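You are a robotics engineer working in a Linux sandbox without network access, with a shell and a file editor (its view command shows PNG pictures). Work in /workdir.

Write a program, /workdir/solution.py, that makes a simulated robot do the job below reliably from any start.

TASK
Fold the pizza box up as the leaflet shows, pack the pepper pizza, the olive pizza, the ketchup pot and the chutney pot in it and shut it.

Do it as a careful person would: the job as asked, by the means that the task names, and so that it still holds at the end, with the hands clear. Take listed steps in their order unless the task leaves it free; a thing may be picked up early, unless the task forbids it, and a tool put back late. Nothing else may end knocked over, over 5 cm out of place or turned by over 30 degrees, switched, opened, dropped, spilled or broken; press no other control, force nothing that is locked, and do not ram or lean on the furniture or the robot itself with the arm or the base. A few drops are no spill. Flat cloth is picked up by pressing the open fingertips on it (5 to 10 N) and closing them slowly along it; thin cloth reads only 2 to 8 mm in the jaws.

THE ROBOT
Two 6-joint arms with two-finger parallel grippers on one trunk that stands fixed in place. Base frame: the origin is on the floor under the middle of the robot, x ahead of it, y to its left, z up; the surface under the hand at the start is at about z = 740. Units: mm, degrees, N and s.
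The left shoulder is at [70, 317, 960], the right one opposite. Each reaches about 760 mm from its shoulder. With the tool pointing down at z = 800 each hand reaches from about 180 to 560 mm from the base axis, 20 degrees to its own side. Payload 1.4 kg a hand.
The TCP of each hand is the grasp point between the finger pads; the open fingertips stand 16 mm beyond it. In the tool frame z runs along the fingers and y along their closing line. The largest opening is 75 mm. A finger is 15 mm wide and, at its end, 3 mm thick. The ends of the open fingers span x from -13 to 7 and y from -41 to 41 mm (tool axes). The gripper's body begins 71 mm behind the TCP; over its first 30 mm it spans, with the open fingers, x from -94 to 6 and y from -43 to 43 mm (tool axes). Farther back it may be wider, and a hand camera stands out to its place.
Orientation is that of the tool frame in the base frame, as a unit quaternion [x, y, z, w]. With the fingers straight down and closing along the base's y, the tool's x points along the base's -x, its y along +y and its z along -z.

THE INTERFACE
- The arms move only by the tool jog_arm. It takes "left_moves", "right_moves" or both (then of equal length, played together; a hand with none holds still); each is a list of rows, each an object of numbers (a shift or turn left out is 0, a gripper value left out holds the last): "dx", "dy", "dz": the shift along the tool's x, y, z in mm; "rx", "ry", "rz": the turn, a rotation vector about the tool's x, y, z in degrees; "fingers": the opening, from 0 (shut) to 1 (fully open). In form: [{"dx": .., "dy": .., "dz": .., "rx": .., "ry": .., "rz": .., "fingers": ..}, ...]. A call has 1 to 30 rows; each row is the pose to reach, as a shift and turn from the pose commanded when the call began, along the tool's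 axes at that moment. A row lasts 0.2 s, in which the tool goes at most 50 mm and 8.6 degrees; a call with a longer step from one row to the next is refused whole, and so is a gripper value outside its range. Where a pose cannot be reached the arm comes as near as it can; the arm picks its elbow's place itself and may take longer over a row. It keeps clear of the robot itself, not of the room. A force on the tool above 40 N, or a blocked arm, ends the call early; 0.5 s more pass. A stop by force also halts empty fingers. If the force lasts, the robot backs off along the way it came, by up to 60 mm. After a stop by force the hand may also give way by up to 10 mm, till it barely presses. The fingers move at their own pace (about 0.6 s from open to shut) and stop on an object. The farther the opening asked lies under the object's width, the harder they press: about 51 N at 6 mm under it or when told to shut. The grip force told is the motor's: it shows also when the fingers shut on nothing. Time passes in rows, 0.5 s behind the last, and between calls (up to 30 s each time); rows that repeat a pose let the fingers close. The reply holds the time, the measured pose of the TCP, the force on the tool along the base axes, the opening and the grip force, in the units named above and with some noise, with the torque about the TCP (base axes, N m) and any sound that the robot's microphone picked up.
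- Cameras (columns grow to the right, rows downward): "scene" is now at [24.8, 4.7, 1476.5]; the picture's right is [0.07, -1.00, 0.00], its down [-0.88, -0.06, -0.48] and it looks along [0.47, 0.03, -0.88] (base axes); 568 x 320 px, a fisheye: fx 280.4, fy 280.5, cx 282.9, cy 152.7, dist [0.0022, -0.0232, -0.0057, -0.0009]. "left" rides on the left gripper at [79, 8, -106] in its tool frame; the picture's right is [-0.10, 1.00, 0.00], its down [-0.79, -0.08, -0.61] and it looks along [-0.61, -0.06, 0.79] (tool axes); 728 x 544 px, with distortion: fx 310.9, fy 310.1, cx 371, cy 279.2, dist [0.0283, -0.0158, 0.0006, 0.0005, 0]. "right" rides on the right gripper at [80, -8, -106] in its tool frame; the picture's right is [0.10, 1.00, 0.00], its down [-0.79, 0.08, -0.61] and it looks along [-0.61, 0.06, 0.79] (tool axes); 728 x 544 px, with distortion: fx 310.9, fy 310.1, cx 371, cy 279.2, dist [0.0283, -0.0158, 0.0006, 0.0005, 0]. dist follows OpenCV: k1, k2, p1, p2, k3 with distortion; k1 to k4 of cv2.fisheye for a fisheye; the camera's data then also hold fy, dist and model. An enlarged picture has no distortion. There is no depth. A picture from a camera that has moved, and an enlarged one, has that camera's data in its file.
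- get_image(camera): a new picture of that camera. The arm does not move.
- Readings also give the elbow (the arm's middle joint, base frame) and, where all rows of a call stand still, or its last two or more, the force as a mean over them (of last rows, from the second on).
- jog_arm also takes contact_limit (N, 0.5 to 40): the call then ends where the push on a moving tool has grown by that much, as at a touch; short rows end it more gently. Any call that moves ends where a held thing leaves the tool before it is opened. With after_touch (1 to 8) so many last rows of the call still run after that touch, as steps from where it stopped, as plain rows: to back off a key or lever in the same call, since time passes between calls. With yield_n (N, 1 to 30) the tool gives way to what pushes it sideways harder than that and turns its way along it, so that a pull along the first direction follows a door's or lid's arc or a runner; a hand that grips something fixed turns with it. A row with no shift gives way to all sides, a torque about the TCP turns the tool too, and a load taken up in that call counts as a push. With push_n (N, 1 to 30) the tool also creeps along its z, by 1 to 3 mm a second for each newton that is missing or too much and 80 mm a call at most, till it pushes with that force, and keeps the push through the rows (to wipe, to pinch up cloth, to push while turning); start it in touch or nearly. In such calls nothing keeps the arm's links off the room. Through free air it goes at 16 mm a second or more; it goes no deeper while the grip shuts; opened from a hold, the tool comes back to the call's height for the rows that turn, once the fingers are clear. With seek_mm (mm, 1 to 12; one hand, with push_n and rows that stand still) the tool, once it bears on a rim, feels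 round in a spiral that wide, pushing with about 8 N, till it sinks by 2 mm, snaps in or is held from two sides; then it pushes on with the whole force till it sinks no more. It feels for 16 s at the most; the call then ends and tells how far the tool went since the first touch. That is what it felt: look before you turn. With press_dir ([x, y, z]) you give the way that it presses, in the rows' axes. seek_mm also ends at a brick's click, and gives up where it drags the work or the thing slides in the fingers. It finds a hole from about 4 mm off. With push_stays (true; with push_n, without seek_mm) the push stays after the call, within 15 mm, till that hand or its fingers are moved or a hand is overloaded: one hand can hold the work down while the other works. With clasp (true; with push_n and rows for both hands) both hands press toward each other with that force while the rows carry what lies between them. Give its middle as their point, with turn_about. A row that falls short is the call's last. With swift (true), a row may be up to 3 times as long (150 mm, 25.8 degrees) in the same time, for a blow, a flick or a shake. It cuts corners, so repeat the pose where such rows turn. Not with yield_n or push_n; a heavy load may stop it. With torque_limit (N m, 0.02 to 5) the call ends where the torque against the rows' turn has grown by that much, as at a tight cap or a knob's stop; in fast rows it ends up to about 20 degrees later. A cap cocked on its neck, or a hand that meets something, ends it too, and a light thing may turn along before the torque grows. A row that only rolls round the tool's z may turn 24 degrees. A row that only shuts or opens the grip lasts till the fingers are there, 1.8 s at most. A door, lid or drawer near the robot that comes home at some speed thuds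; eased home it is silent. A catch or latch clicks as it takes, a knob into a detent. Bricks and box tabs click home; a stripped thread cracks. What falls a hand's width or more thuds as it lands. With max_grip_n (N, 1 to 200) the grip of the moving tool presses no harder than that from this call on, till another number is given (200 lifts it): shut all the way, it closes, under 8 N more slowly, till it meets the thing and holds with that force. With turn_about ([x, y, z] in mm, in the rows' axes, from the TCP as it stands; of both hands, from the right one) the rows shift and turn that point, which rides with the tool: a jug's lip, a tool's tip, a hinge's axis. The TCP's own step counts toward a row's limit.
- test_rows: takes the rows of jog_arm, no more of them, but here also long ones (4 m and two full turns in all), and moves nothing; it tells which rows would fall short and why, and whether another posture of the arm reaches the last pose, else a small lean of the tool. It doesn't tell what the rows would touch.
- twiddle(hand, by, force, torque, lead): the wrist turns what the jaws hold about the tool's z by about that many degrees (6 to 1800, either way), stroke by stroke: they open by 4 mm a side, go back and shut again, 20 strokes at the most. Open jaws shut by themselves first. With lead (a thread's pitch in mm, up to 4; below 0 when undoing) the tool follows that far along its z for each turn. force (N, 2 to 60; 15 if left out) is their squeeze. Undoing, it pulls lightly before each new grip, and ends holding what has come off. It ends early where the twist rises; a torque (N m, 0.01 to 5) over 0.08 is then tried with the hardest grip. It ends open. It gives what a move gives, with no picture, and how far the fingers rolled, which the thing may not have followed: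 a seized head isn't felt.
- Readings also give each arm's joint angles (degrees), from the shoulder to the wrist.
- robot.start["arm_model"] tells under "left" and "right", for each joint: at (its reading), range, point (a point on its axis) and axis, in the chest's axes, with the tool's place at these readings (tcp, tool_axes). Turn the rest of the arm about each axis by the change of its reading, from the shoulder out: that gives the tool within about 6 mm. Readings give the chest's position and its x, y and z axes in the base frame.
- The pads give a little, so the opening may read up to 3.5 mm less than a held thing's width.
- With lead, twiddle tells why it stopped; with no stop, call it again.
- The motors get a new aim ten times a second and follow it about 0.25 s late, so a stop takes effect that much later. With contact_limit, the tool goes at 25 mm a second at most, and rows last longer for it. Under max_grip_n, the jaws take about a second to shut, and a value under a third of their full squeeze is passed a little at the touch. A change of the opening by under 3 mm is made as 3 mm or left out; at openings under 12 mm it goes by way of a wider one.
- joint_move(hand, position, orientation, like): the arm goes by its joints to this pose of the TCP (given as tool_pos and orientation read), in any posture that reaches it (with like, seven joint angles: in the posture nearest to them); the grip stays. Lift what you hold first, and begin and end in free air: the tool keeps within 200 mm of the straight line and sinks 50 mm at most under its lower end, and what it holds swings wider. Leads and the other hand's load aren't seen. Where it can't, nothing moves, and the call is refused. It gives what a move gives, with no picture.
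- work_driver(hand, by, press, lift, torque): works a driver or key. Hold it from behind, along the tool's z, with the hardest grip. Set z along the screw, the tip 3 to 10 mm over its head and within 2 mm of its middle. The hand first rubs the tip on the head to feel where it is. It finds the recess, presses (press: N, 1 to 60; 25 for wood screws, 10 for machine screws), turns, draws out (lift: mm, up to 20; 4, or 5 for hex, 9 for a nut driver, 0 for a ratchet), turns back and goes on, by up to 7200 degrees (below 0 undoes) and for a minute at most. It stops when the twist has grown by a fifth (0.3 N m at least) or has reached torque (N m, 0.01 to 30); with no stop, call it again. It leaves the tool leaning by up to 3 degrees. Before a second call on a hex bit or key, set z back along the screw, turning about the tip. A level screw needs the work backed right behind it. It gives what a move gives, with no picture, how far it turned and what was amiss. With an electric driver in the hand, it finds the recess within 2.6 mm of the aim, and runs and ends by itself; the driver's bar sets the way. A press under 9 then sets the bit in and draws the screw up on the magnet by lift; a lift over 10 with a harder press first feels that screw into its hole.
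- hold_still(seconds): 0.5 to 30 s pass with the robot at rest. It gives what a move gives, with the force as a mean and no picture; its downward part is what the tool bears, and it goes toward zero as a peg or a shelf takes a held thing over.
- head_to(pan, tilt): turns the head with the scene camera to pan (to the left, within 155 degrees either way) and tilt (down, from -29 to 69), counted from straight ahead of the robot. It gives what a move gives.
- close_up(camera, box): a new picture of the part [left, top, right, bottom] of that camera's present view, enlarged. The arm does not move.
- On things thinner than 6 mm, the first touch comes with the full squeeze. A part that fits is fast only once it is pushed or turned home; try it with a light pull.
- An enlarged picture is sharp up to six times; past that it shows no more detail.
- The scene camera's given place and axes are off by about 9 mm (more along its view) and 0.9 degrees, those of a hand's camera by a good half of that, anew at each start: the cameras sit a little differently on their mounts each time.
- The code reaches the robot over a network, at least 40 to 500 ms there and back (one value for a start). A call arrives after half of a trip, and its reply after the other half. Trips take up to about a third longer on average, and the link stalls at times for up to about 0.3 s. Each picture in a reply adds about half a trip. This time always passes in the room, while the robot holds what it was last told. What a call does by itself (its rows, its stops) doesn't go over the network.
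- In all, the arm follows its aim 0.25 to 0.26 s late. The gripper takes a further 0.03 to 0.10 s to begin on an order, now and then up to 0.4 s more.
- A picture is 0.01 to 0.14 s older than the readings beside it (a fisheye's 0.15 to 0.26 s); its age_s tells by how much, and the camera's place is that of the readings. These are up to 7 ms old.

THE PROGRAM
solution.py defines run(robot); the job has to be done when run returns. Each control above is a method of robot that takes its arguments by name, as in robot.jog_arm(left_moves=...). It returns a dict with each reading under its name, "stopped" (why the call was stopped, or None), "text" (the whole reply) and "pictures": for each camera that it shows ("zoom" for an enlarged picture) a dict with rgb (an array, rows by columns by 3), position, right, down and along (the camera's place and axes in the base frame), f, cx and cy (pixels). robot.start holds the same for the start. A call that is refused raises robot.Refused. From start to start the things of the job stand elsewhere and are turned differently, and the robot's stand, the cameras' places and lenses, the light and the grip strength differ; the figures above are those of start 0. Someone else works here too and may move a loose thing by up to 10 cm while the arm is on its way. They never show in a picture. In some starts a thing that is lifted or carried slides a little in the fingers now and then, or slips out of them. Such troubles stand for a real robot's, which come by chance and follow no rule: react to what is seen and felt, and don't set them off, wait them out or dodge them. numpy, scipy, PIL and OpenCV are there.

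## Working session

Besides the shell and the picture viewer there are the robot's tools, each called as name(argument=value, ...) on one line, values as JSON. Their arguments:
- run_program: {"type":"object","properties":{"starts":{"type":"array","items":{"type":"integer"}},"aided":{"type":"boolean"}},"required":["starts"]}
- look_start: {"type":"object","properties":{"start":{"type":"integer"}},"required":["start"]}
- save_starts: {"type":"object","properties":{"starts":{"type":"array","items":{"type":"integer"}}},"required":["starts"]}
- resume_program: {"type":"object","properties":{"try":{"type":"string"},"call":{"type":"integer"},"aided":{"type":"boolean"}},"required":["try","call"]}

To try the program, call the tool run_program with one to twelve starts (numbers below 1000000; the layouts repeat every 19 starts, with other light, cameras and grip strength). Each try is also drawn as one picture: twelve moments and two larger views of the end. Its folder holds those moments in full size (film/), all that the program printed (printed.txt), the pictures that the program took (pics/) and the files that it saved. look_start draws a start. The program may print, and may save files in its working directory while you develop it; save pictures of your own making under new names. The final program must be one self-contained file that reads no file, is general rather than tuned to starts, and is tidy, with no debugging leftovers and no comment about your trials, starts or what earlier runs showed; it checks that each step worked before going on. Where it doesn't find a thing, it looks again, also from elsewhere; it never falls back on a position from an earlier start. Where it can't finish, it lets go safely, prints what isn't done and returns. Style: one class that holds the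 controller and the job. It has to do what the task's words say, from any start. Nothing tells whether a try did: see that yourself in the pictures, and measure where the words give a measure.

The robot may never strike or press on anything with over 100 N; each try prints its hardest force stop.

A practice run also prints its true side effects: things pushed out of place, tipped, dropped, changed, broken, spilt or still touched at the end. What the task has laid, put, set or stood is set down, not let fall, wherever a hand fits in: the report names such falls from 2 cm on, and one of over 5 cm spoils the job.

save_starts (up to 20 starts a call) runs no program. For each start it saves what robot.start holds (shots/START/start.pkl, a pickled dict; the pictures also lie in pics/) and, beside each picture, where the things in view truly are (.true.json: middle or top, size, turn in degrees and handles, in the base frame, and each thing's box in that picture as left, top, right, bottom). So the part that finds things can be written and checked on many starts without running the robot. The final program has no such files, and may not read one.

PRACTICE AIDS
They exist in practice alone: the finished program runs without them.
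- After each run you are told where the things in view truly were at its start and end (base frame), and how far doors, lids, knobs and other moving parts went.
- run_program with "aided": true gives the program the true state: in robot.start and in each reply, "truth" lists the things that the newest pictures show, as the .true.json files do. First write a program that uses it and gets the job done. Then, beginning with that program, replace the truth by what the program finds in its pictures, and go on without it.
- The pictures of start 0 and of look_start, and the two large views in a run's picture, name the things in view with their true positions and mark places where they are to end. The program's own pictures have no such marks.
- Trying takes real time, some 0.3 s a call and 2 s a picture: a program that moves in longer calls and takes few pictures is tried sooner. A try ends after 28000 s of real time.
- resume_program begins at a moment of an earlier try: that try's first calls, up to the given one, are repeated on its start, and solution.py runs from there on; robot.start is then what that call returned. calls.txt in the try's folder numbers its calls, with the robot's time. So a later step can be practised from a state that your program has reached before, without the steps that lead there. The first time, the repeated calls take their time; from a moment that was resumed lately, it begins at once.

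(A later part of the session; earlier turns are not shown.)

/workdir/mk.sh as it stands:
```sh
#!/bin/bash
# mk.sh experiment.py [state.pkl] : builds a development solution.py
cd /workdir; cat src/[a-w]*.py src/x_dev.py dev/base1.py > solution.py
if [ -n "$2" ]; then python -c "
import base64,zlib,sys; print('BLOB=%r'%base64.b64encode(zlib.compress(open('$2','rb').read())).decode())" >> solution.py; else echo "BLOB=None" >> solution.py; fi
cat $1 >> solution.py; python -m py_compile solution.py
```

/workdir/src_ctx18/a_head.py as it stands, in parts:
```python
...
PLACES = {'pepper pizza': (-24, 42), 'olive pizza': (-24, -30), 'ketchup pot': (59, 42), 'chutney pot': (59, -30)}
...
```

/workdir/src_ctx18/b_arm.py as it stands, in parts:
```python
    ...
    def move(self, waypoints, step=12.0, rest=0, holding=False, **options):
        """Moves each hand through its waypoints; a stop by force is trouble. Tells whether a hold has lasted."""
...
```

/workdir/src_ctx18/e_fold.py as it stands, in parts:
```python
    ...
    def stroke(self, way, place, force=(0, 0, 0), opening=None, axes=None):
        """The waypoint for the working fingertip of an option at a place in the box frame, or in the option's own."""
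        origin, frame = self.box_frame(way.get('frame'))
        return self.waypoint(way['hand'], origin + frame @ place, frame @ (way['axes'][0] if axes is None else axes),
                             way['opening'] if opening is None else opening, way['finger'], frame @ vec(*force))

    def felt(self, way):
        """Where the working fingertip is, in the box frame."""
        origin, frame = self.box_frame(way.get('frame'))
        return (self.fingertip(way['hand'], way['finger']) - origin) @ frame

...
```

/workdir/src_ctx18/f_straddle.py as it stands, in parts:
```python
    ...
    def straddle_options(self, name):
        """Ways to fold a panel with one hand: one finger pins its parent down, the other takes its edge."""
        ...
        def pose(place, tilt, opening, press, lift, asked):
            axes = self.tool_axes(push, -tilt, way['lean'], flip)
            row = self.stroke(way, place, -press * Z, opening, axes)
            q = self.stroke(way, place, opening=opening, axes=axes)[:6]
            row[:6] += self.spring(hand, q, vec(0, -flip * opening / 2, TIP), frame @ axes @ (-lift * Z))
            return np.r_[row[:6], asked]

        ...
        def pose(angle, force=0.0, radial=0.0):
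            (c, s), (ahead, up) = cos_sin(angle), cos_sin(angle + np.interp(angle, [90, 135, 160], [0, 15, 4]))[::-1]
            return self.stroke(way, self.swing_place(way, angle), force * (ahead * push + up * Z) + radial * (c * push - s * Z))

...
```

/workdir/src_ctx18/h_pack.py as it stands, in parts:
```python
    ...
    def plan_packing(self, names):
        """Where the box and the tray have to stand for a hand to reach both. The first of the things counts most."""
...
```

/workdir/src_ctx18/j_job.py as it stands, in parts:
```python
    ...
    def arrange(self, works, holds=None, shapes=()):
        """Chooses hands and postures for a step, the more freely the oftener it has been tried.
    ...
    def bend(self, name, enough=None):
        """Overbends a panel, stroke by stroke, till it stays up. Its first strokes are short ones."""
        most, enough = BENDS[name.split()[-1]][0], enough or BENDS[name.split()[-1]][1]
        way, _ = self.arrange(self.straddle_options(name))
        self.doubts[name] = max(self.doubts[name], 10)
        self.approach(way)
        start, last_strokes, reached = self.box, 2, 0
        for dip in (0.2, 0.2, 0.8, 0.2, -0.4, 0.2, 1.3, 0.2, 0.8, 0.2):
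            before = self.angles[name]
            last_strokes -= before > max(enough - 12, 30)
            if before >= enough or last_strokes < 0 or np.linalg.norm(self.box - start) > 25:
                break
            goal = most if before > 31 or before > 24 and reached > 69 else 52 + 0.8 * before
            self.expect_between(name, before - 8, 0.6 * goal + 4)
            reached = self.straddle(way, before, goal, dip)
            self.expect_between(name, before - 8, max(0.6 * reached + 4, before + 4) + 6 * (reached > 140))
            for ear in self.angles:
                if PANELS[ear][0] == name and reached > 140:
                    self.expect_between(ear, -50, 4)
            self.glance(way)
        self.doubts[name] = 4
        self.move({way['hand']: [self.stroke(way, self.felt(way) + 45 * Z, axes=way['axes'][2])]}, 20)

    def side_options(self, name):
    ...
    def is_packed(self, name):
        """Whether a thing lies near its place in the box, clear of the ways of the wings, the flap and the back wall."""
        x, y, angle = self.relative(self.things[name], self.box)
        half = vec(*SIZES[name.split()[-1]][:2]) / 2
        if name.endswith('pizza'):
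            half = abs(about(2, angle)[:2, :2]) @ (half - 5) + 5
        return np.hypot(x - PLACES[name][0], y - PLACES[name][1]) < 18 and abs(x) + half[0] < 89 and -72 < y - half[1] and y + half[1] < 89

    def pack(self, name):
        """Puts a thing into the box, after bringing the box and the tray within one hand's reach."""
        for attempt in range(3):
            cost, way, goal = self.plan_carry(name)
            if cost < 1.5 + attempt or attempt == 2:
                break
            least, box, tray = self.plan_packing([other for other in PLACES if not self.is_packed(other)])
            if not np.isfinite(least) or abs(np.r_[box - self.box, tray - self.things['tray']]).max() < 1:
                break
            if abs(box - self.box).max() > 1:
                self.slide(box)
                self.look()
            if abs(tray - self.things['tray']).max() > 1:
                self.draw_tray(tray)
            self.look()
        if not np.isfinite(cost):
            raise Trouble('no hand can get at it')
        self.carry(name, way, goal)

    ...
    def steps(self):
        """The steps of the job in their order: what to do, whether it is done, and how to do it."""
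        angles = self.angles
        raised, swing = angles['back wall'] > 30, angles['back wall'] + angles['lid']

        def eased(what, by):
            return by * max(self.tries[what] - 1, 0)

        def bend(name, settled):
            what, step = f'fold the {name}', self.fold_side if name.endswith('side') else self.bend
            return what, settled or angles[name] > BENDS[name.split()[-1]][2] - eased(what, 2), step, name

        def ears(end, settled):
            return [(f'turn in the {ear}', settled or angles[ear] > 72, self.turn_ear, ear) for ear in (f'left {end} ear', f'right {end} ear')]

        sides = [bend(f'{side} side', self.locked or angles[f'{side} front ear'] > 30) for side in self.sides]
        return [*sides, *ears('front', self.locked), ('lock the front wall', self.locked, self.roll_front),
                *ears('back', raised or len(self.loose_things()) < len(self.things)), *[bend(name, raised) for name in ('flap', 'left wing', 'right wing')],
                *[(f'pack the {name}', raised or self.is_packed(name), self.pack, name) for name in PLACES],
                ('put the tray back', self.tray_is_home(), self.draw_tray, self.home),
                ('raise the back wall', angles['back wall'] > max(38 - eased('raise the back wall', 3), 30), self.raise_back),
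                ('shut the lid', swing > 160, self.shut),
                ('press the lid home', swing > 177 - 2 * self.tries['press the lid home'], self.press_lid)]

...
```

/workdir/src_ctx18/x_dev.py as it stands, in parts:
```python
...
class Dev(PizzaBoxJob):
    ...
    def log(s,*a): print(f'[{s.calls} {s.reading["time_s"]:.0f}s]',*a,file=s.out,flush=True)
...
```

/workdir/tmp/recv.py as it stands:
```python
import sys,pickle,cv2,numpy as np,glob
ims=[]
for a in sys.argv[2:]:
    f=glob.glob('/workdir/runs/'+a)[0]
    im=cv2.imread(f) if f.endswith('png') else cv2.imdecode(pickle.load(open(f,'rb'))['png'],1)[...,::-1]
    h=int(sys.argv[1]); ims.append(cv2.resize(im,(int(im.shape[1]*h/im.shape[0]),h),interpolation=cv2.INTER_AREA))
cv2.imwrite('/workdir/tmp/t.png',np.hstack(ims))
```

```bash
cd /workdir && cat src/f_straddle.py
```

```text
    # ---------------------------------------------------------------- folding a panel with one hand

    def straddle_options(self, name):
        """Ways to fold a panel with one hand: one finger pins its parent down, the other takes its edge."""
        hinge, push, width, shifts = self.crease_of(name)
        options = []
        for shift, lean, flip in itertools.product(shifts, (-26, -13, 0, 13), (1, -1)):
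            middle = hinge + shift * np.cross(push, Z)
            near, far = middle + (OPEN - 6 - width) * push, middle + (width + 6) * push
            axes = [self.tool_axes(push, -tilt, lean, flip) for tilt in (0, 0, 20, TILT + 3, TILT)]
            options.append(self.option(axes, [near + 65 * Z, near, near, near, far], OPEN, flip, (lean / 25) ** 2,
                                       foot=middle + 15 * push, hinge=middle, push=push, width=width, lean=lean, flip=flip))
        family = [other for other in self.angles if name in (other, PANELS[other][0])]
        return self.clear_of_card(options, self.angles, family + [other for other in PANELS if self.lies_flat(other, self.angles)]) or options

    @staticmethod
    def crease_of(name):
        """A flat panel's crease, the way from its edge to the crease, its width and places along it."""
        if name == 'flap':
            return vec(0, 329.5, CARD / 2), -Y, 41.9, (-45, 0, 45)
        sign = SIDES[name.split()[0]]
        if name.endswith('wing'):
            return vec(sign * 97.1, 252, CARD / 2), -sign * X, 42.2, (-32, 0, 32)
        return vec(sign * 101.6, 0, CARD / 2), -sign * X, 49.9, (-60, -30, 0, 30, 60)

    def span(self, width, foothold, depth, angle):
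        """The tool's tilt and opening at which the outer finger holds a panel at this angle, its edge so deep in the jaws."""
        c, s = cos_sin(angle)
        ahead, up = foothold + width * c + CARD / 2 * s, width * s - CARD / 2 * c - CARD / 2
        tilt = min(np.degrees(np.arctan2(up, ahead) - np.arcsin(min(depth / np.hypot(ahead, up), 1))), TILT)
        if angle - tilt < 90 and angle < 90 + TILT:
            return tilt, np.dot((ahead, up), cos_sin(tilt))
        radius = min(foothold * cos_sin(TILT)[1] + CARD, width - 12)
        ahead, up = foothold + radius * c + CARD / 2 * s, radius * s - CARD / 2 * c - CARD / 2
        return np.degrees(np.arctan2(up, ahead)), np.hypot(ahead, up)

    def straddle(self, way, angle, goal, dip):
        """One stroke that bends a panel on from this angle; at a flat one the outer finger dips by some degrees.
        Gives the angle that it should have reached."""
        hand, flip, push, width = way['hand'], way['flip'], way['push'], way['width']
        frame = self.box_frame(way['frame'])[1]
        c, s = cos_sin(angle)
        for foothold in np.arange(width + 7, 0, -0.5):
            depth = min(width * s, max(width - foothold * cos_sin(TILT)[1], 12))
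            if self.span(width, foothold, depth, angle)[1] < OPEN - 6:
                break
        foot = way['hinge'] + foothold * push + (CARD / 2 + 6 * abs(cos_sin(way['lean'])[1])) * Z

        def pose(place, tilt, opening, press, lift, asked):
            axes = self.tool_axes(push, -tilt, way['lean'], flip)
            row = self.stroke(way, place, -press * Z, opening, axes)
            q = self.stroke(way, place, opening=opening, axes=axes)[:6]
            row[:6] += self.spring(hand, q, vec(0, -flip * opening / 2, TIP), frame @ axes @ (-lift * Z))
            return np.r_[row[:6], asked]

        tilt, opening = self.span(width, foothold, depth, angle)
        dip *= angle < 6
        self.settle(hand, pose(foot + 8 * Z, tilt, OPEN, 0, 0, OPEN))
        self.move({hand: [pose(foot - 3 * Z, tilt, OPEN, 0, 0, OPEN)]}, 4)
        foot = self.felt(way)
        trim = self.trim[hand]
        self.move({hand: [pose(foot, tilt - dip, OPEN, press, 0, OPEN) for press in (10, 22)]}, 6)
        self.bear_down(hand, pose(foot, tilt - dip, OPEN, 22, 0, OPEN), flip, 22)
        squeeze = np.interp(angle, [6, 20], [20, 12])
        self.move({hand: [pose(foot, tilt - dip, opening, 24, 0, opening - 10)]}, 6, rest=3, max_grip_n=squeeze)
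        slack = self.reading[hand + '_grip_width'] - opening
        reached, steep, held = angle, 0.0, True
        limit = min(goal, 154 if foothold > 35 and angle > 45 else 140)
        while reached < limit and held:
            rows = []
            for _ in range(4 if reached < 8 else 3):
                reached = min(reached + 4 + reached / 30, limit)
                tilt, opening = self.span(width, foothold, depth, reached)
                steep = np.clip((reached - tilt - 25) / 25, 0, 1)
                opening += slack * (1 - steep)
                rows.append(pose(foot, tilt - dip * max(0.6 - reached / 60, 0), opening, 24, 3 * (1 - steep), opening - 8 + 6.5 * steep))
                if np.dot((foothold, 0) + width * vec(*cos_sin(reached)), cos_sin(tilt)) < 2:
                    limit = reached
                if reached == limit:
                    break
            held = self.move({hand: rows}, 6, holding=steep < 0.9, max_grip_n=(squeeze if reached < 25 else 12) + 5 * steep)
            held &= self.reading[hand + '_grip_width'] < opening + 4.5 and (depth > 10 or self.reading[hand + '_gripper_force'] > 1.5)
            lacking = np.clip(self.force(hand)[2], 20, 26) - self.force(hand)[2]
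            self.trim[hand] = self.trim[hand] + self.spring(hand, rows[-1][:6], TIP * Z, -np.clip(lacking, -6, 6) * Z) * [1, 1, 1, 0, 0, 0]
        radius = np.linalg.norm((foothold, 0) - self.reading[hand + '_grip_width'] * vec(*cos_sin(tilt)))
        if limit > 140 and reached > 135 and foothold > 1.42 * self.reading[hand + '_grip_width']:
            self.trim[hand] = trim
            return self.press_over(way, foot[2], radius, tilt, goal)
        foot, opening, tilt = np.r_[self.felt(way)[:2], foot[2]], self.reading[hand + '_grip_width'], max(tilt, 25 * steep)
        if held or depth > 10:
            stages = (min(opening + 8, OPEN), 20), ((opening + OPEN) / 2, 15), (OPEN, 10)
            self.move({hand: [pose(foot, tilt, wider, press, 0, wider) for wider, press in stages]}, 8, max_grip_n=200)
            opening = OPEN
        self.trim[hand] = trim
        self.move({hand: [pose(foot + height * Z, tilt, wider, 0, 0, wider) for height, wider in ((8, opening), (25, OPEN))]}, 14, rest=2, max_grip_n=200)
        return reached

    def swing_place(self, way, angle, out=0.0):
        """Where the fingertip that swings a side is at this angle: under its edge at first, later on its outer face."""
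        def along(angle):
            c, s = cos_sin(angle)
            return s * Z - c * way['push']

        depth = np.interp(angle, [30, 55, 110, 135], [10, 14, 14, 10])
        place = way['hinge'] + 50 * along(angle) - depth * along(max(angle, 90 - way['back'])) + CARD / 2 * along(angle - 90) - out * way['push']
        return np.r_[place[:2], max(place[2], 2) + 6 * abs(cos_sin(way['lean'])[1])]

    def swing_options(self, name):
        """Ways to swing a side that has begun to rise far over the base, with one finger."""
        hinge, push, _, _ = self.crease_of(name)
        start, options = self.angles[name], []
        for shift, back, lean, flip in itertools.product((-50, 0, 50), (32, 18), range(-26, 27, 13), (1, -1)):
            way = dict(hinge=hinge + shift * np.cross(push, Z), push=push, back=back, lean=lean, flip=flip)
            first = self.swing_place(way, start, 14)
            places = [first + 60 * Z, first, self.swing_place(way, 90), self.swing_place(way, 160)]
            options.append(self.option(self.tool_axes(push, back, lean, flip), places, 40, -flip, (lean / 30) ** 2 + (32 - back) / 14, **way))
        return options

    def swing_side(self, way, start, goal):
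        """Swings a side from this angle over to the goal and holds it there. From 135 degrees on its ears are levered
        against the walls, which takes three times the force."""
        hand, push = way['hand'], way['push']

        def pose(angle, force=0.0, radial=0.0):
            (c, s), (ahead, up) = cos_sin(angle), cos_sin(angle + np.interp(angle, [90, 135, 160], [0, 15, 4]))[::-1]
            return self.stroke(way, self.swing_place(way, angle), force * (ahead * push + up * Z) + radial * (c * push - s * Z))

        self.settle(hand, self.stroke(way, self.swing_place(way, start, 14) + 4 * Z))
        self.move({hand: [self.stroke(way, self.swing_place(way, start, 8))]}, 5)
        radial = np.interp(start, [10, 60], [8 if way['back'] < 25 else 4, 0])
        rising = [(angle, np.clip(6 * (angle - start) / (0.7 * start + 4), 1, 6), radial * (angle < start + 20))
                  for angle in (start, start + 14, max(start + 28, 70), 130)]
        stages = [(start, 0, 0), *rising, (140, 19, 0), (goal, 20, 0)]
        for first, last in zip(stages, stages[1:]):
            self.move({hand: [pose(*stage) for stage in np.linspace(first, last, 5 + int(last[0] - first[0]) // 8)[1:]]}, 6, max_grip_n=200)
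        for force in (24, 28):
            if self.felt(way)[2] < self.swing_place(way, goal)[2] + 2 or self.force(hand)[2] > 27:
                break
            self.move({hand: [pose(goal, force)]}, rest=2)
        self.call('hold_still', seconds=10)
        self.move({hand: [pose(angle, force) for angle, force in ((140, 8), (125, 2), (110, 0), (95, 0), (80, 0))]
                   + [self.stroke(way, self.swing_place(way, 80) + 45 * Z)]}, 10, rest=2)

    def press_over(self, way, ground, radius, tilt, goal):
        """Presses an overhanging panel down with the outer finger, as the hand comes upright. Gives the angle that it reached."""
        hand, push, outer = way['hand'], way['push'], dict(way, finger=-way['flip'])
        opening = self.reading[hand + '_grip_width']

        def bent():
            return 180 - np.degrees(np.arcsin(np.clip((self.felt(outer)[2] - ground) / radius, 0, 1)))

        def arc(angle):
            c, s = cos_sin(angle)
            return radius * (s * Z - c * push)

        def pose(angle, tilt, force):
            return self.stroke(outer, crease + arc(angle), force * (0.22 * push - Z), opening, self.tool_axes(push, -tilt, way['lean'], way['flip']))

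        start = bent()
        crease = self.felt(outer) - arc(start)
        stages = [(start, tilt, 19), (start + 3, 22, 19), (start + 6, 4, 19), (goal, -2, 17), (goal, -2, 22), (goal, -2, 27), (goal, -2, 32)]
        for first, last in zip(stages, stages[1:]):
            self.move({hand: [pose(*stage) for stage in np.linspace(first, last, 5)[1:]]}, 6, max_grip_n=200)
            if last[1] < 0 and (bent() > goal or self.force(hand)[2] > 27):
                break
        reached = bent()
        self.call('hold_still', seconds=10)
        self.move({hand: [pose(*stage) for stage in np.linspace((145, 0, 0), (65, 0, 0), 6)]}, 8)
        self.move({hand: [self.stroke(outer, crease + height * Z - 18 * push, opening=OPEN, axes=self.tool_axes(push, -20, way['lean'], way['flip']))
                          for height in (radius + 10, 60)]}, 14, rest=2)
        return max(reached, 150)
```

```bash
cd /workdir && tmp/g 091_start49 702 745 . 150; echo; tmp/g 091_start49 572 600 . 150; sed -n 1,75p src/a_head.py | grep -E "^(PLACES|SIZES|BENDS|TRIES|GRIPS|FLOOR|TILT|LEANS)" | cut -c1-250
```

```text
702 thing 86 scene pepper pizza 0.6 [-1.9 -0.4]
702 thing 86 scene olive pizza 0.69 [-2.2 -1.3]
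702 thing 86 scene ketchup pot 0.58 [-1.2 -0.8]
702 thing 86 scene chutney pot 0.72 [-0.5 0 ]
702 thing 87 scene chutney pot 0.45 [-41.5 -32.1]
702 plan fold the right wing r{'lean': 13, 'flip': -1} box [469.6 -17.5 147.6]
704 fit 88 right 11.0 [-3.4 0 0.9 -0.9] {'RW': -3} {} 78
709 straddle:22 r [71.1 220.9 4.4] F [-0.2 -0.6 12.8] w 74.6 g 0.1 box[462 -18 147]
710 straddle:25 r [74 217.3 2.1] F [-4.9 1.8 25.6] w 74.4 g 0.0 box[462 -18 147]
712 straddle:28 r [80.6 218.9 1.7] F [3.8 1.2 22.7] w 63.4 g 12.7 box[460 -17 147]
713 straddle:44 r [83.5 219.8 2.5] F [4.8 2.7 17 ] w 55.7 g 0.1 box[460 -17 147]
714 straddle:58 r [82.9 218.4 26.7] F [-1.7 -5.2 -3.4] w 74.9 g 0.0 box[461 -17 147]
715 fit 89 right 11.0 [-3.1 3.2 0.8 -0.4] {'RW': 1} {} 79
723 straddle:22 r [71.3 222.2 5.3] F [0.3 3.1 5.5] w 74.9 g 0.0 box[461 -17 147]
724 straddle:25 r [73.4 217.8 2.7] F [-5.1 -2.5 16.8] w 74.4 g 0.0 box[461 -17 147]
726 straddle:28 r [78.4 217.8 1.8] F [0.4 -0 21.2] w 65.5 g 11.8 box[459 -16 147]
727 straddle:44 r [81.2 218.3 2.3] F [2 4.7 16.6] w 57.8 g 0.0 box[459 -16 147]
728 straddle:58 r [83.2 217 30.5] F [-1.8 -5.5 -2.5] w 74.9 g 0.0 box[462 -13 147]
729 fit 90 right 11.0 [-3.7 3.9 0.5 -0.4] {'RW': 2} {} 77
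733 straddle:22 r [68.9 219.3 5.4] F [-0.3 -0.7 15.6] w 74.9 g 0.1 box[462 -13 147]
734 straddle:25 r [72.2 215.8 2.5] F [-4.3 -0.6 24.5] w 74.4 g 0.0 box[462 -13 147]
735 straddle:28 r [78.5 217.2 1.8] F [1.3 -1.8 24.5] w 64.8 g 12.2 box[459 -13 146]
736 straddle:44 r [80.5 217.6 2.5] F [4.2 4.7 17.1] w 55.0 g 0.0 box[459 -12 146]
737 straddle:58 r [78.1 216.2 27.4] F [-0.9 -0.7 -2.9] w 74.6 g 0.1 box[460 -12 146]
738 fit 91 right 11.0 [-3.5 2.9 1.2 -0.7] {'RW': 4} {} 81
745 straddle:22 r [70.8 223.4 5.6] F [-0.3 2.3 11.3] w 74.6 g 0.0 box[460 -12 146]

572 thing 72 scene pepper pizza 0.6 [-1.9 -0.4]
572 thing 72 scene olive pizza 0.69 [-2.2 -1.3]
572 thing 72 scene ketchup pot 0.58 [-1.2 -0.8]
572 thing 72 scene chutney pot 0.71 [-0.5 0 ]
572 LOOKED fold the flap RS=89 RBE=86 RFE=90 FW=90 WT=81 LS=89 IW=98 LBE=86 LFE=90 F=58 box[364 38 160] SEEN FW90 WT84 IW96 F58 RS90 RFE90 RBE86 LS90 
572 plan fold the left wing r{'lean': 0, 'flip': 1} box [371.9 38.2 160.1]
574 fit 74 right 11.0 [-0.5 -0.9 0.1 -0.7] {'LW': -2} {} 75
577 straddle:22 r [-70.8 219.6 0.9] F [1.7 1.1 9.8] w 74.9 g 0.1 box[364 38 160]
578 straddle:25 r [-71.4 219.4 -0.5] F [-1.1 -1.8 25 ] w 74.6 g 0.1 box[364 38 160]
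579 straddle:28 r [-72 218.8 -0.5] F [1.4 1.5 28.2] w 66.0 g 15.7 box[365 38 160]
580 straddle:44 r [-70.2 218.8 -0.4] F [-2.4 -1.3 25.7] w 64.8 g 16.4 LW=17 box[365 38 160]
581 straddle:44 r [-68.7 219.5 -0.7] F [-1.6 -1.1 26.1] w 63.4 g 7.6 LW=30 box[365 38 160]
582 straddle:44 r [-76 218.3 0.6] F [-2.1 -0.7 19.9] w 53.8 g 4.9 LW=43 box[365 38 160]
583 straddle:44 r [-75.9 218.7 0.2] F [-4 1.6 17.3] w 51.6 g 4.7 LW=46 box[365 38 160]
584 straddle:55 r [-79.5 218.4 1.2] F [3.6 -1.6 14.9] w 74.4 g 0.1 LW=20 box[365 38 160]
585 straddle:58 r [-77.6 217.8 23.6] F [-0.6 0.5 -4.4] w 74.9 g 0.1 box[364 38 160]
586 fit 75 right 11.0 [1.9 1.4 -0.3 -0.2] {'LW': -6} {} 74
593 straddle:22 r [-69.1 219.9 2 ] F [0.6 -0.1 6.1] w 74.9 g 0.0 box[364 38 160]
594 straddle:25 r [-69.7 220.2 0.1] F [-2.2 -2 21.3] w 74.9 g 0.0 box[364 38 160]
595 straddle:28 r [-70.6 219.9 -0.1] F [2.7 0.6 21.1] w 65.0 g 14.4 box[365 38 160]
596 straddle:44 r [-69.6 219.2 0.3] F [1.9 0.8 21.3] w 62.9 g 11.9 LW=35 box[365 38 160]
597 straddle:44 r [-71.4 218.2 0.9] F [-0.7 0.6 19.9] w 56.4 g 7.2 LW=50 box[365 38 160]
598 straddle:44 r [-71 219.2 0.3] F [-2.5 -0.6 18.4] w 53.3 g 0.1 LW=60 box[365 38 160]
599 straddle:44 r [-70.3 220.1 -0.1] F [-3.6 -1.2 19 ] w 53.3 g 0.0 box[365 38 160]
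600 straddle:55 r [-73.9 219.1 1.8] F [0.9 1.4 9.5] w 74.6 g 0.1 LW=29 box[365 38 160]
```

```bash
cd /workdir && for s in 69 72 60 61 32 35 56 74 71 46 39; do echo "== $s: $(grep -E 'plan fold the (flap|left wing|right wing)' runs/091_start$s/log.txt | sed -E "s/.*fold the //; s/box.*//; s/'//g" | tr '\n' ';') $(grep END runs/091_start$s/log.txt | grep -oE '(BW|L|F|LW|RW)=[0-9]+' | tr '\n' ' ')"; done; python tmp/recv.py 420 'runs/091_start49/rec_070*' 2>&1 | tail -2; ls runs/091_start49 | grep -E "rec_07[0-3]"
```

```text
== 69: flap r{lean: 13, flip: 1}  ;left wing r{lean: 0, flip: 1}  ;right wing r{lean: 13, flip: -1}  ; BW=88 L=94 RW=97 LW=97 F=85 
== 72: flap r{lean: 0, flip: 1}  ;left wing r{lean: 0, flip: 1}  ;right wing r{lean: 0, flip: -1}  ; BW=88 L=94 LW=98 RW=98 F=86 
== 60: flap r{lean: 13, flip: 1}  ;left wing r{lean: 0, flip: 1}  ;right wing r{lean: 13, flip: 1}  ;right wing r{lean: -13, flip: -1}  ; BW=89 L=90 LW=98 RW=95 F=90 
== 61: flap r{lean: 13, flip: 1}  ;left wing r{lean: 0, flip: 1}  ;right wing r{lean: 13, flip: -1}  ; BW=88 L=94 LW=96 F=86 RW=97 
== 32: flap r{lean: 13, flip: 1}  ;left wing r{lean: 0, flip: 1}  ;right wing r{lean: 0, flip: 1}  ; BW=88 LW=98 L=94 F=85 RW=97 
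== 35: flap r{lean: 13, flip: 1}  ;left wing r{lean: 0, flip: 1}  ;right wing r{lean: 13, flip: -1}  ; BW=88 LW=97 L=94 RW=96 F=85 
== 56: flap r{lean: 0, flip: 1}  ;left wing r{lean: 0, flip: 1}  ;right wing r{lean: 0, flip: -1}  ; BW=88 L=94 LW=98 RW=97 F=86 
== 74: flap r{lean: 0, flip: 1}  ;flap r{lean: 0, flip: 1}  ;left wing r{lean: -13, flip: -1}  ;left wing r{lean: 0, flip: -1}  ;right wing r{lean: 0, flip: 1}  ; RW=97 LW=97 F=61 
== 71: flap r{lean: 0, flip: 1}  ;left wing r{lean: 0, flip: 1}  ;right wing r{lean: 13, flip: -1}  ; BW=88 RW=98 F=87 L=92 LW=98 
== 46: flap r{lean: 13, flip: 1}  ;left wing r{lean: 0, flip: 1}  ;right wing r{lean: 0, flip: -1}  ; BW=88 L=93 LW=96 RW=96 F=86 
== 39: flap r{lean: 0, flip: 1}  ;left wing r{lean: 0, flip: 1}  ;left wing r{lean: 0, flip: 1}  ;left wing r{lean: 13, flip: -1}  ;right wing r{lean: 0, flip: 1}  ; BW=88 L=94 LW=97 F=86 RW=97 
      ~~~~~~~~~~~~~~~~~~~~~~~~~~~~~^^^
IndexError: list index out of range
rec_0700_085.pkl
rec_0702_086.pkl
rec_0702_087.pkl
rec_0704_088.pkl
rec_0715_089.pkl
rec_0729_090.pkl
rec_0738_091.pkl
```

```bash
cd /workdir && cat > tmp/st5.py <<'E'
import re,glob,numpy as np
num=lambda s:np.array(s.split(),float)
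for f in sorted(glob.glob('runs/091_start*/log.txt')):
    out=[];step='';a=None;b=None;first=True
    for l in open(f):
        if '] plan ' in l: step=''.join(w[0] for w in l.split('] plan ')[1].split('{')[0].split()[2:-1]).upper(); out.append('|'+step); first=True
        m=re.search(r'straddle:(\d+) \w tip \[(.*?)\] F \[(.*?)\].* w ([\d.]+) g ([\d.]+)',l)
        if not m: continue
        k=int(m[1]); p=num(m[2]); w,g=float(m[4]),float(m[5])
        if k==25: a=p
        elif k==28: b=(p,w,g)
        elif k==44 and b and first:
            ax=1 if step=='F' else 0
            s=abs(b[0][ax])-abs(a[ax]); ok=g>1.5
            out.append(f"{s:.0f}/{b[1]:.0f}/{b[2]:.0f}{'+' if ok else '-'}"); b=None
            if ok: first=False
    t=' '.join(out); t=re.sub(r'(\|\w* )+(?=\|)','',t)
    print(f[14:16],t[:420])
E
python tmp/st5.py; grep -nE "^(PLACES|SIZES|BENDS|TRIES|GRIPS|FLOOR|TILT|LEANS)|self.tries" src/a_head.py | cut -c1-250; grep -n -A12 "def stroke" src/e_fold.py
```

```text
32 |RS 2/68/19+ |LS 1/66/20- -0/68/18+ |F 3/67/17+ |LW 1/68/18+ |RW 7/60/6+ |L
35 |RS 3/67/18+ |LS 0/68/17+ |F 4/67/16+ |LW 1/68/18+ |RW 4/66/15+ |L
39 |LS 3/66/16+ |RS 3/66/16+ |F 5/65/17+ |LW 2/67/16+ |LW 0/60/0- 1/68/9- |LW 3/61/5- 2/58/0- |RW 7/61/8+ |L
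46 |LS 0/69/17+ |RS -1/69/16+ |F 4/65/16+ |LW 0/69/17+ |RW 4/66/17+ |L
49 |LS 2/65/16+ |RS 1/69/16+ |F 6/64/11+ |LW 1/66/16+ |RW 7/63/13- 5/66/12- 6/65/12- 4/66/12- 3/67/13- 4/66/14- 10/61/11- 5/67/13- 6/64/14- 5/66/14- |RW 7/63/12- 4/65/13- 7/64/10- 4/66/14- 4/67/13- 2/67/14- 4/66/13- 4/67/13- 3/67/14- 3/67/15- |RW 5/65/13- 4/66/13- 8/64/11- 4/67/12- 5/66/13- 4/67/13- 4/66/13- 3/68/14- 3/67/14- 4/66/14- |RW 4/67/14- 6/65/12- 8/64/14- 3/67/13- 4/67/14- 2/67/13- 3/67/15- 5/65/11- 4/67/14- 3
56 |RS 2/70/17+ |LS 2/66/16+ |LS 2/65/16+ |F 5/64/16+ |LW 3/65/16+ |RW 0/71/16+ |L
60 |RS 1/68/17+ |LS 1/67/20+ |F 4/66/17+ |LW 0/70/20+ |RW 6/67/15+ |RW 1/60/0- |L
61 |LS 2/67/16+ |RS 0/69/16+ |F 1/68/16+ |LW 2/67/16+ |RW 4/67/15+ |L
69 |LS 0/68/18+ |RS 0/69/19- 4/65/14- 2/65/12- 1/65/19- 2/66/20+ |F 5/65/18+ |LW 2/66/20+ |RW 4/66/16+ |L
71 |LS 4/62/12- 1/61/7- 8/61/10- 2/66/20+ |RS 1/71/17+ |F 3/65/18+ |LW 2/64/19- 2/67/19+ |RW 9/61/12+ |L
72 |RS 1/69/16+ |LS 2/68/17+ |F 1/67/16+ |LW 2/65/17+ |RW 4/65/15+ |L
74 |RS 4/65/16+ |LS 2/67/17+ |F 1/71/17+ |F 1/67/9- |LW 0/70/17+ |LW 2/65/11- 1/58/0- |RW 0/70/18+ |PP
77:BENDS = {'side': (157, 90, 86), 'flap': (116, 54, 42), 'wing': (170, 94, 92)}
81:TILT = 38.0
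83:PLACES = {'pepper pizza': (-24, 42), 'olive pizza': (-24, -30), 'ketchup pot': (59, 42), 'chutney pot': (59, -30)}
84:SIZES = {'pizza': (114, 52, 22), 'pot': (46, 46, 32), 'tray': (150, 300, 14)}
85:FLOOR = 4.0
87:GRIPS = {'pizza': 3.2, 'pot': 6.0}
88:TRIES = 7
92:LEANS = range(-30, 31, 10)
177:        self.tries = collections.Counter()
10:    def stroke(self, way, place, force=(0, 0, 0), opening=None, axes=None):
11-        """The waypoint for the working fingertip of an option at a place in the box frame, or in the option's own."""
12-        origin, frame = self.box_frame(way.get('frame'))
13-        return self.waypoint(way['hand'], origin + frame @ place, frame @ (way['axes'][0] if axes is None else axes),
14-                             way['opening'] if opening is None else opening, way['finger'], frame @ vec(*force))
15-
16-    def felt(self, way):
17-        """Where the working fingertip is, in the box frame."""
18-        origin, frame = self.box_frame(way.get('frame'))
19-        return (self.fingertip(way['hand'], way['finger']) - origin) @ frame
20-
21-    def touch_down(self, way, rows):
22-        """Goes down row by row till the fingertip bears on something. Gives its place and the force on it."""
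```

```bash
cd /workdir && python - <<'E'
p='src/f_straddle.py'; s=open(p).read()
a="""        slack = self.reading[hand + '_grip_width'] - opening
"""
b="""        slid = (foot - self.felt(way)) @ push
        if angle < 6 and slid > 3:
            # The outer finger sticks on the table short of the edge: ease it, so that it slides on.
            eased = [pose(foot, tilt - dip + ease, opening, 24, 0, opening - 10 - slid) for ease in (0.4, 0.4, 0.7, 0.7, 1)]
            self.move({hand: eased}, 6, rest=3, max_grip_n=squeeze)
"""
assert a in s; s=s.replace(a,b+a); open(p,'w').write(s)
p='src/j_job.py'; s=open(p).read()
def sub(a,b):
    global s
    assert s.count(a)==1,a; s=s.replace(a,b)
sub('''        """Overbends a panel, stroke by stroke, till it stays up. Its first strokes are short ones."""''',
'''        """Overbends a panel, stroke by stroke, till it stays up. Its first strokes are short ones.
        A posture in which the panel doesn't rise costs more from then on."""''')
sub("""        way, _ = self.arrange(self.straddle_options(name))
""","""        way, _ = self.arrange([dict(option, cost=option['cost'] + 3 * self.tries[name, option['lean'], option['flip']])
                               for option in self.straddle_options(name)])
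""")
sub("start, last_strokes, reached = self.box, 2, 0","start, first, last_strokes, reached = self.box, self.angles[name], 2, 0")
sub("(0.2, 0.2, 0.8, 0.2, -0.4, 0.2, 1.3, 0.2, 0.8, 0.2)","(0.2, 0.2, 0.8, -0.4, 0.2, -1.1, 1.3, 0.2, -0.7, 0.6)")
sub("""        self.doubts[name] = 4
        self.move({way['hand']: [self.stroke(way, self.felt(way) + 45""","""        self.doubts[name] = 4
        self.tries[name, way['lean'], way['flip']] += self.angles[name] < min(first + 8, enough - 2)
        self.move({way['hand']: [self.stroke(way, self.felt(way) + 45""")
sub("self.plan_packing([other for other in PLACES if not self.is_packed(other)])","self.plan_packing([name] + [other for other in PLACES if other != name and not self.is_packed(other)])")
sub('''        """The steps of the job in their order: what to do, whether it is done, and how to do it."""''',
'''        """The steps of the job in their order: what to do, whether it is done, and how to do it.
        A thing that can't be got at waits till its neighbours are packed."""''')
sub("""        return [*sides,""","""        goods = sorted(PLACES, key=lambda name: self.tries[f'pack the {name}'] // 2)
        return [*sides,""")
sub("self.pack, name) for name in PLACES]","self.pack, name) for name in goods]")
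open(p,'w').write(s)
E
cat dev/a2.py; ls runs/091_start49/state_06* runs/091_start49/state_68* runs/091_start74/state_89* 2>/dev/null; grep -n "SAVED" runs/091_start74/log.txt | tail -9 | head -2; tmp/g 091_start39 520 760 "straddle:(25|28)|plan|LOOKED|fit" 130 | grep -A40 "left wing" | head -44 | sed -E 's/RS=.*SEEN.*(LW[0-9]+).*/\1/'
```

```text
class F(E):
    def steps(s):
        st=super().steps()
        if STOP in ([x[0] for x in st if not x[1]]+[''])[0]: raise KeyboardInterrupt
        return st
STOP='nothing'
def run(robot):
    s=F(robot)
    if BLOB: s.restore(BLOB); s.get_ready=lambda:None
    try: s.do_job()
    except KeyboardInterrupt: pass
    except Exception:
        import traceback; s.log('CRASH',traceback.format_exc()); print('CRASH')
    s.log('END',s.undone[:1],s.final())
runs/091_start49/state_684_fold_the_left_wing.pkl
runs/091_start74/state_891_pack_the_pepper_pizza.pkl
runs/091_start74/state_894_pack_the_olive_pizza.pkl
runs/091_start74/state_897_pack_the_olive_pizza.pkl
566:[852 1700s] SAVED 852_fold_the_right_wing call 852
604:[891 1788s] SAVED 891_pack_the_pepper_pizza call 891
552 plan fold the left wing r{'lean': 0, 'flip': 1} box [365.1 -192.3 184.9]
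554 fit 57 right 11.0 [-1.3 -3.8 0.9 0.1] {'LW': -3} {} 71
558 straddle:25 r [-71 219.9 1.5] F [9.9 -2.9 21.7] w 74.2 g 0.1 box[365 -190 -175]
559 straddle:28 r [-73.3 219.6 0.9] F [-0.5 -0.3 23.7] w 67.2 g 16.2 box[365 -190 -175]
564 fit 58 right 11.0 [3.2 -4.5 0.5 -0.1] {'LW': -2} {} 72
571 straddle:25 r [-70.7 219.4 1.8] F [-3.6 1.1 20.6] w 74.8 g 0.0 box[361 -188 -176]
572 straddle:28 r [-71.7 219.7 1.1] F [3.9 -1.3 22.2] w 66.4 g 16.2 box[362 -188 -176]
576 fit 59 right 11.0 [1.9 -3.6 -0.1 -0.1] {'LW': -4} {} 73
583 straddle:25 r [-69.5 220.5 1.3] F [1.8 -0.8 21.3] w 74.4 g 0.0 box[356 -186 -176]
584 straddle:28 r [-70.6 220.6 0.7] F [-1.4 -0 24.4] w 67.0 g 14.6 box[357 -186 -176]
589 fit 60 right 11.0 [3.3 -3.3 -0.1 -0.4] {'LW': -2} {} 66
599 straddle:25 r [-68.6 219.1 2.3] F [-3.9 1.2 16.2] w 75.0 g 0.0 box[346 -184 -177]
601 straddle:28 r [-68.6 218.7 1.2] F [-2.2 -0.2 23.5] w 66.2 g 11.8 box[347 -184 -177]
607 fit 61 right 11.0 [2.6 -4.2 0.4 0.1] {'LW': -1} {} 63
614 straddle:25 r [-64.6 219.4 1.5] F [-2.7 -0.1 21.1] w 74.8 g 0.0 box[344 -182 -178]
615 straddle:28 r [-64.9 220 1 ] F [1.3 -2.6 22 ] w 68.6 g 11.8 box[345 -182 -178]
628 LOOKED fold the left wing FW=90 RFE=90 RS=89 WT=80 IW=99 LFE=90 LS=89 LBE=86 LW=42 F=60 RBE=85 box[325 -172 178] SEEN FW90 WT8
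628 plan fold the left wing r{'lean': 0, 'flip': 1} box [324.7 -174 178.2]
630 fit 64 right 11.0 [-1.5 -5.9 1.3 -0.2] {'LW': 4} {} 67
638 straddle:25 r [-62.3 219.5 2 ] F [-0.6 -0.9 19.5] w 75.0 g 0.0 box[328 -177 180]
639 straddle:28 r [-62.6 219.6 1.8] F [-0.5 -0.6 21.3] w 59.6 g 0.0 LW=20 box[329 -177 180]
652 fit 65 right 11.0 [1.5 -5.4 0.1 0 ] {'LW': 7} {} 59
652 fit 65 right 35 [1.3 -5.2 0.3 -0.6] {'LW': 7} {} 58
661 straddle:25 r [-64.9 218.2 2.2] F [0.1 0.6 16.1] w 74.8 g 0.0 box[315 -171 179]
663 straddle:28 r [-66.1 217.7 1.7] F [2.9 0.9 22.2] w 68.4 g 8.9 LW=32 box[315 -171 179]
671 fit 66 right 35 [3.2 -6.2 0.2 -3.7] {'LW': 7} {} 65
675 fit 67 scene 11.0 [0.2 -1 -0.1 -0 ] {'LW': 6} {} 86
675 LOOKED fold the left wing FW=90 RFE=90 RS=89 WT=80 IW=99 LFE=90 LS=89 LBE=86 LW=42 F=60 RBE=85 box[291 -157 176] SEEN FW90 WT8
675 plan fold the left wing r{'lean': 13, 'flip': -1} box [291.5 -158.3 175.2]
677 fit 68 right 11.0 [0.6 -1.8 -0 -0.4] {'LW': 2} {} 78
683 straddle:25 r [-60.9 220.5 2.3] F [2 -0.5 20.7] w 74.8 g 0.1 box[290 -156 175]
684 straddle:28 r [-64.1 220.4 2.2] F [0.8 0.5 20.2] w 61.2 g 4.8 LW=52 box[291 -157 175]
692 fit 69 right 11.0 [0.4 -3.9 0.2 -1.5] {'LW': 0} {} 83
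700 straddle:25 r [-53.3 222 2.5] F [3.3 0.9 21.1] w 74.0 g 0.0 box[285 -157 175]
701 straddle:28 r [-55.1 222.7 2.6] F [-1.4 1.3 19 ] w 58.4 g 0.0 LW=81 box[286 -157 175]
712 fit 70 right 11.0 [-0.9 -2.9 1.2 -0 ] {'LW': 0} {} 84
716 fit 71 scene 11.0 [0 -1 0.7 -0 ] {'LW': 0} {} 87
716 LOOKED fold the left wing FW=90 RFE=90 RS=89 WT=80 IW=99 LFE=90 LS=89 LBE=86 LW=97 F=60 RBE=85 box[286 -160 175] SEEN FW90 WT8
718 fit 72 right 11.0 [1.6 -0.3 1.5 0.5] {} {} 74
731 fit 73 scene 11.0 [0.3 -1.5 0.5 -0.1] {} {} 86
731 plan fold the right wing r{'lean': 0, 'flip': 1} box [328.9 -215.3 188.8]
734 fit 74 right 11.0 [-0.6 -3.3 0.6 -1.2] {'RW': -1} {} 86
739 straddle:25 r [75.5 219.2 2.5] F [-5.4 2 21.8] w 74.4 g 0.0 box[329 -213 -171]
740 straddle:28 r [82.7 219.5 1.5] F [-0.8 1.3 23.8] w 60.8 g 8.2 box[327 -214 -171]
```

```bash
cd /workdir && sed "s/^STOP='nothing'/STOP='pack'/" dev/a2.py > dev/a3.py && ./mk.sh dev/a3.py runs/091_start49/state_684_fold_the_left_wing.pkl
```

```text
(no output)
```

resume_program(try="091_start49", call=684, aided=true)

```text
start 49: the program ran to its end; ended at 2456 s after 888 calls; force stops 1, the hardest at 40 N; side effects: none; picture: runs/092_start49/film.png
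truly, at the start (base frame, mm): pizza box middle [323.0, -77.0, 741.0], turned 136.0 degrees; pepper pizza middle [721.0, 257.0, 755.0], turned -62.0 degrees; pizza box inside top [321.0, -78.0, 743.0], turned 136.0 degrees; olive pizza middle [647.0, 214.0, 755.0], turned -58.0 degrees; ketchup pot middle [534.0, 192.0, 760.0], turned -60.0 degrees; chutney pot middle [573.0, 126.0, 760.0], turned -60.0 degrees; pizza box right side middle [232.0, 11.0, 741.0], turned to 0.0 degrees (shut 90.0, open 0.0); pizza box right back ear middle [147.0, -76.0, 741.0], turned to 0.0 degrees (shut 90.0, open 0.0); pizza box back wall middle [238.0, -165.0, 741.0], turned to -0.0 degrees (shut 90.0, open 0.0); pizza box right front ear middle [317.0, 99.0, 741.0], turned to -0.0 degrees (shut 90.0, open 0.0); pizza box front wall middle [407.0, 10.0, 741.0], turned to -0.0 degrees (shut 90.0, open 0.0); pizza box wall top middle [427.0, 31.0, 741.0], turned to -0.0 degrees (shut 90.0, open 0.0); pizza box left side middle [414.0, -165.0, 741.0], turned to 0.0 degrees (shut 90.0, open 0.0); pizza box inner wall middle [447.0, 51.0, 741.0], turned to 0.0 degrees (shut 90.0, open 0.0); pizza box left back ear middle [329.0, -252.0, 741.0], turned to 0.0 degrees (shut 90.0, open 0.0); pizza box left front ear middle [499.0, -77.0, 741.0], turned to -0.0 degrees (shut 90.0, open 0.0)
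truly, at the end (base frame, mm): pizza box middle [456.0, 0.0, 742.0], turned 145.0 degrees; pepper pizza middle [721.0, 258.0, 755.0], turned -61.0 degrees; pizza box inside top [455.0, -1.0, 743.0], turned 145.0 degrees; olive pizza middle [647.0, 215.0, 755.0], turned -57.0 degrees; ketchup pot middle [535.0, 192.0, 760.0], turned -59.0 degrees; chutney pot middle [574.0, 127.0, 760.0], turned -59.0 degrees; pizza box lid flap middle [262.0, -280.0, 759.0], turned to 57.2 degrees (shut 90.0, open 0.0)
truly, parts that move: pizza box right side turns from 90 (shut) to 0 (open) degrees: 0 at the start, 0 to 147.9 on the way, 89.4 at the end; pizza box right back ear turns from 90 (shut) to 0 (open) degrees: 0 at the start, -33.2 to 144.4 on the way, 85.5 at the end; pizza box back wall turns from 90 (shut) to 0 (open) degrees: -0 at the start, -0.6 to 0.2 on the way, -0 at the end; pizza box right front ear turns from 90 (shut) to 0 (open) degrees: -0 at the start, -27.1 to 143.4 on the way, 89.6 at the end; pizza box front wall turns from 90 (shut) to 0 (open) degrees: -0 at the start, -0 to 90.8 on the way, 89.5 at the end; pizza box wall top turns from 90 (shut) to 0 (open) degrees: -0 at the start, -0 to 98.4 on the way, 80.8 at the end; pizza box left side turns from 90 (shut) to 0 (open) degrees: 0 at the start, 0 to 157.9 on the way, 89 at the end; pizza box inner wall turns from 90 (shut) to 0 (open) degrees: 0 at the start, -1.1 to 109.8 on the way, 98.2 at the end
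Not done: fold the right wing; pack the pepper pizza; pack the olive pizza; pack the ketchup pot; pack the chutney pot; raise the back wall; shut the lid; press the lid home
```

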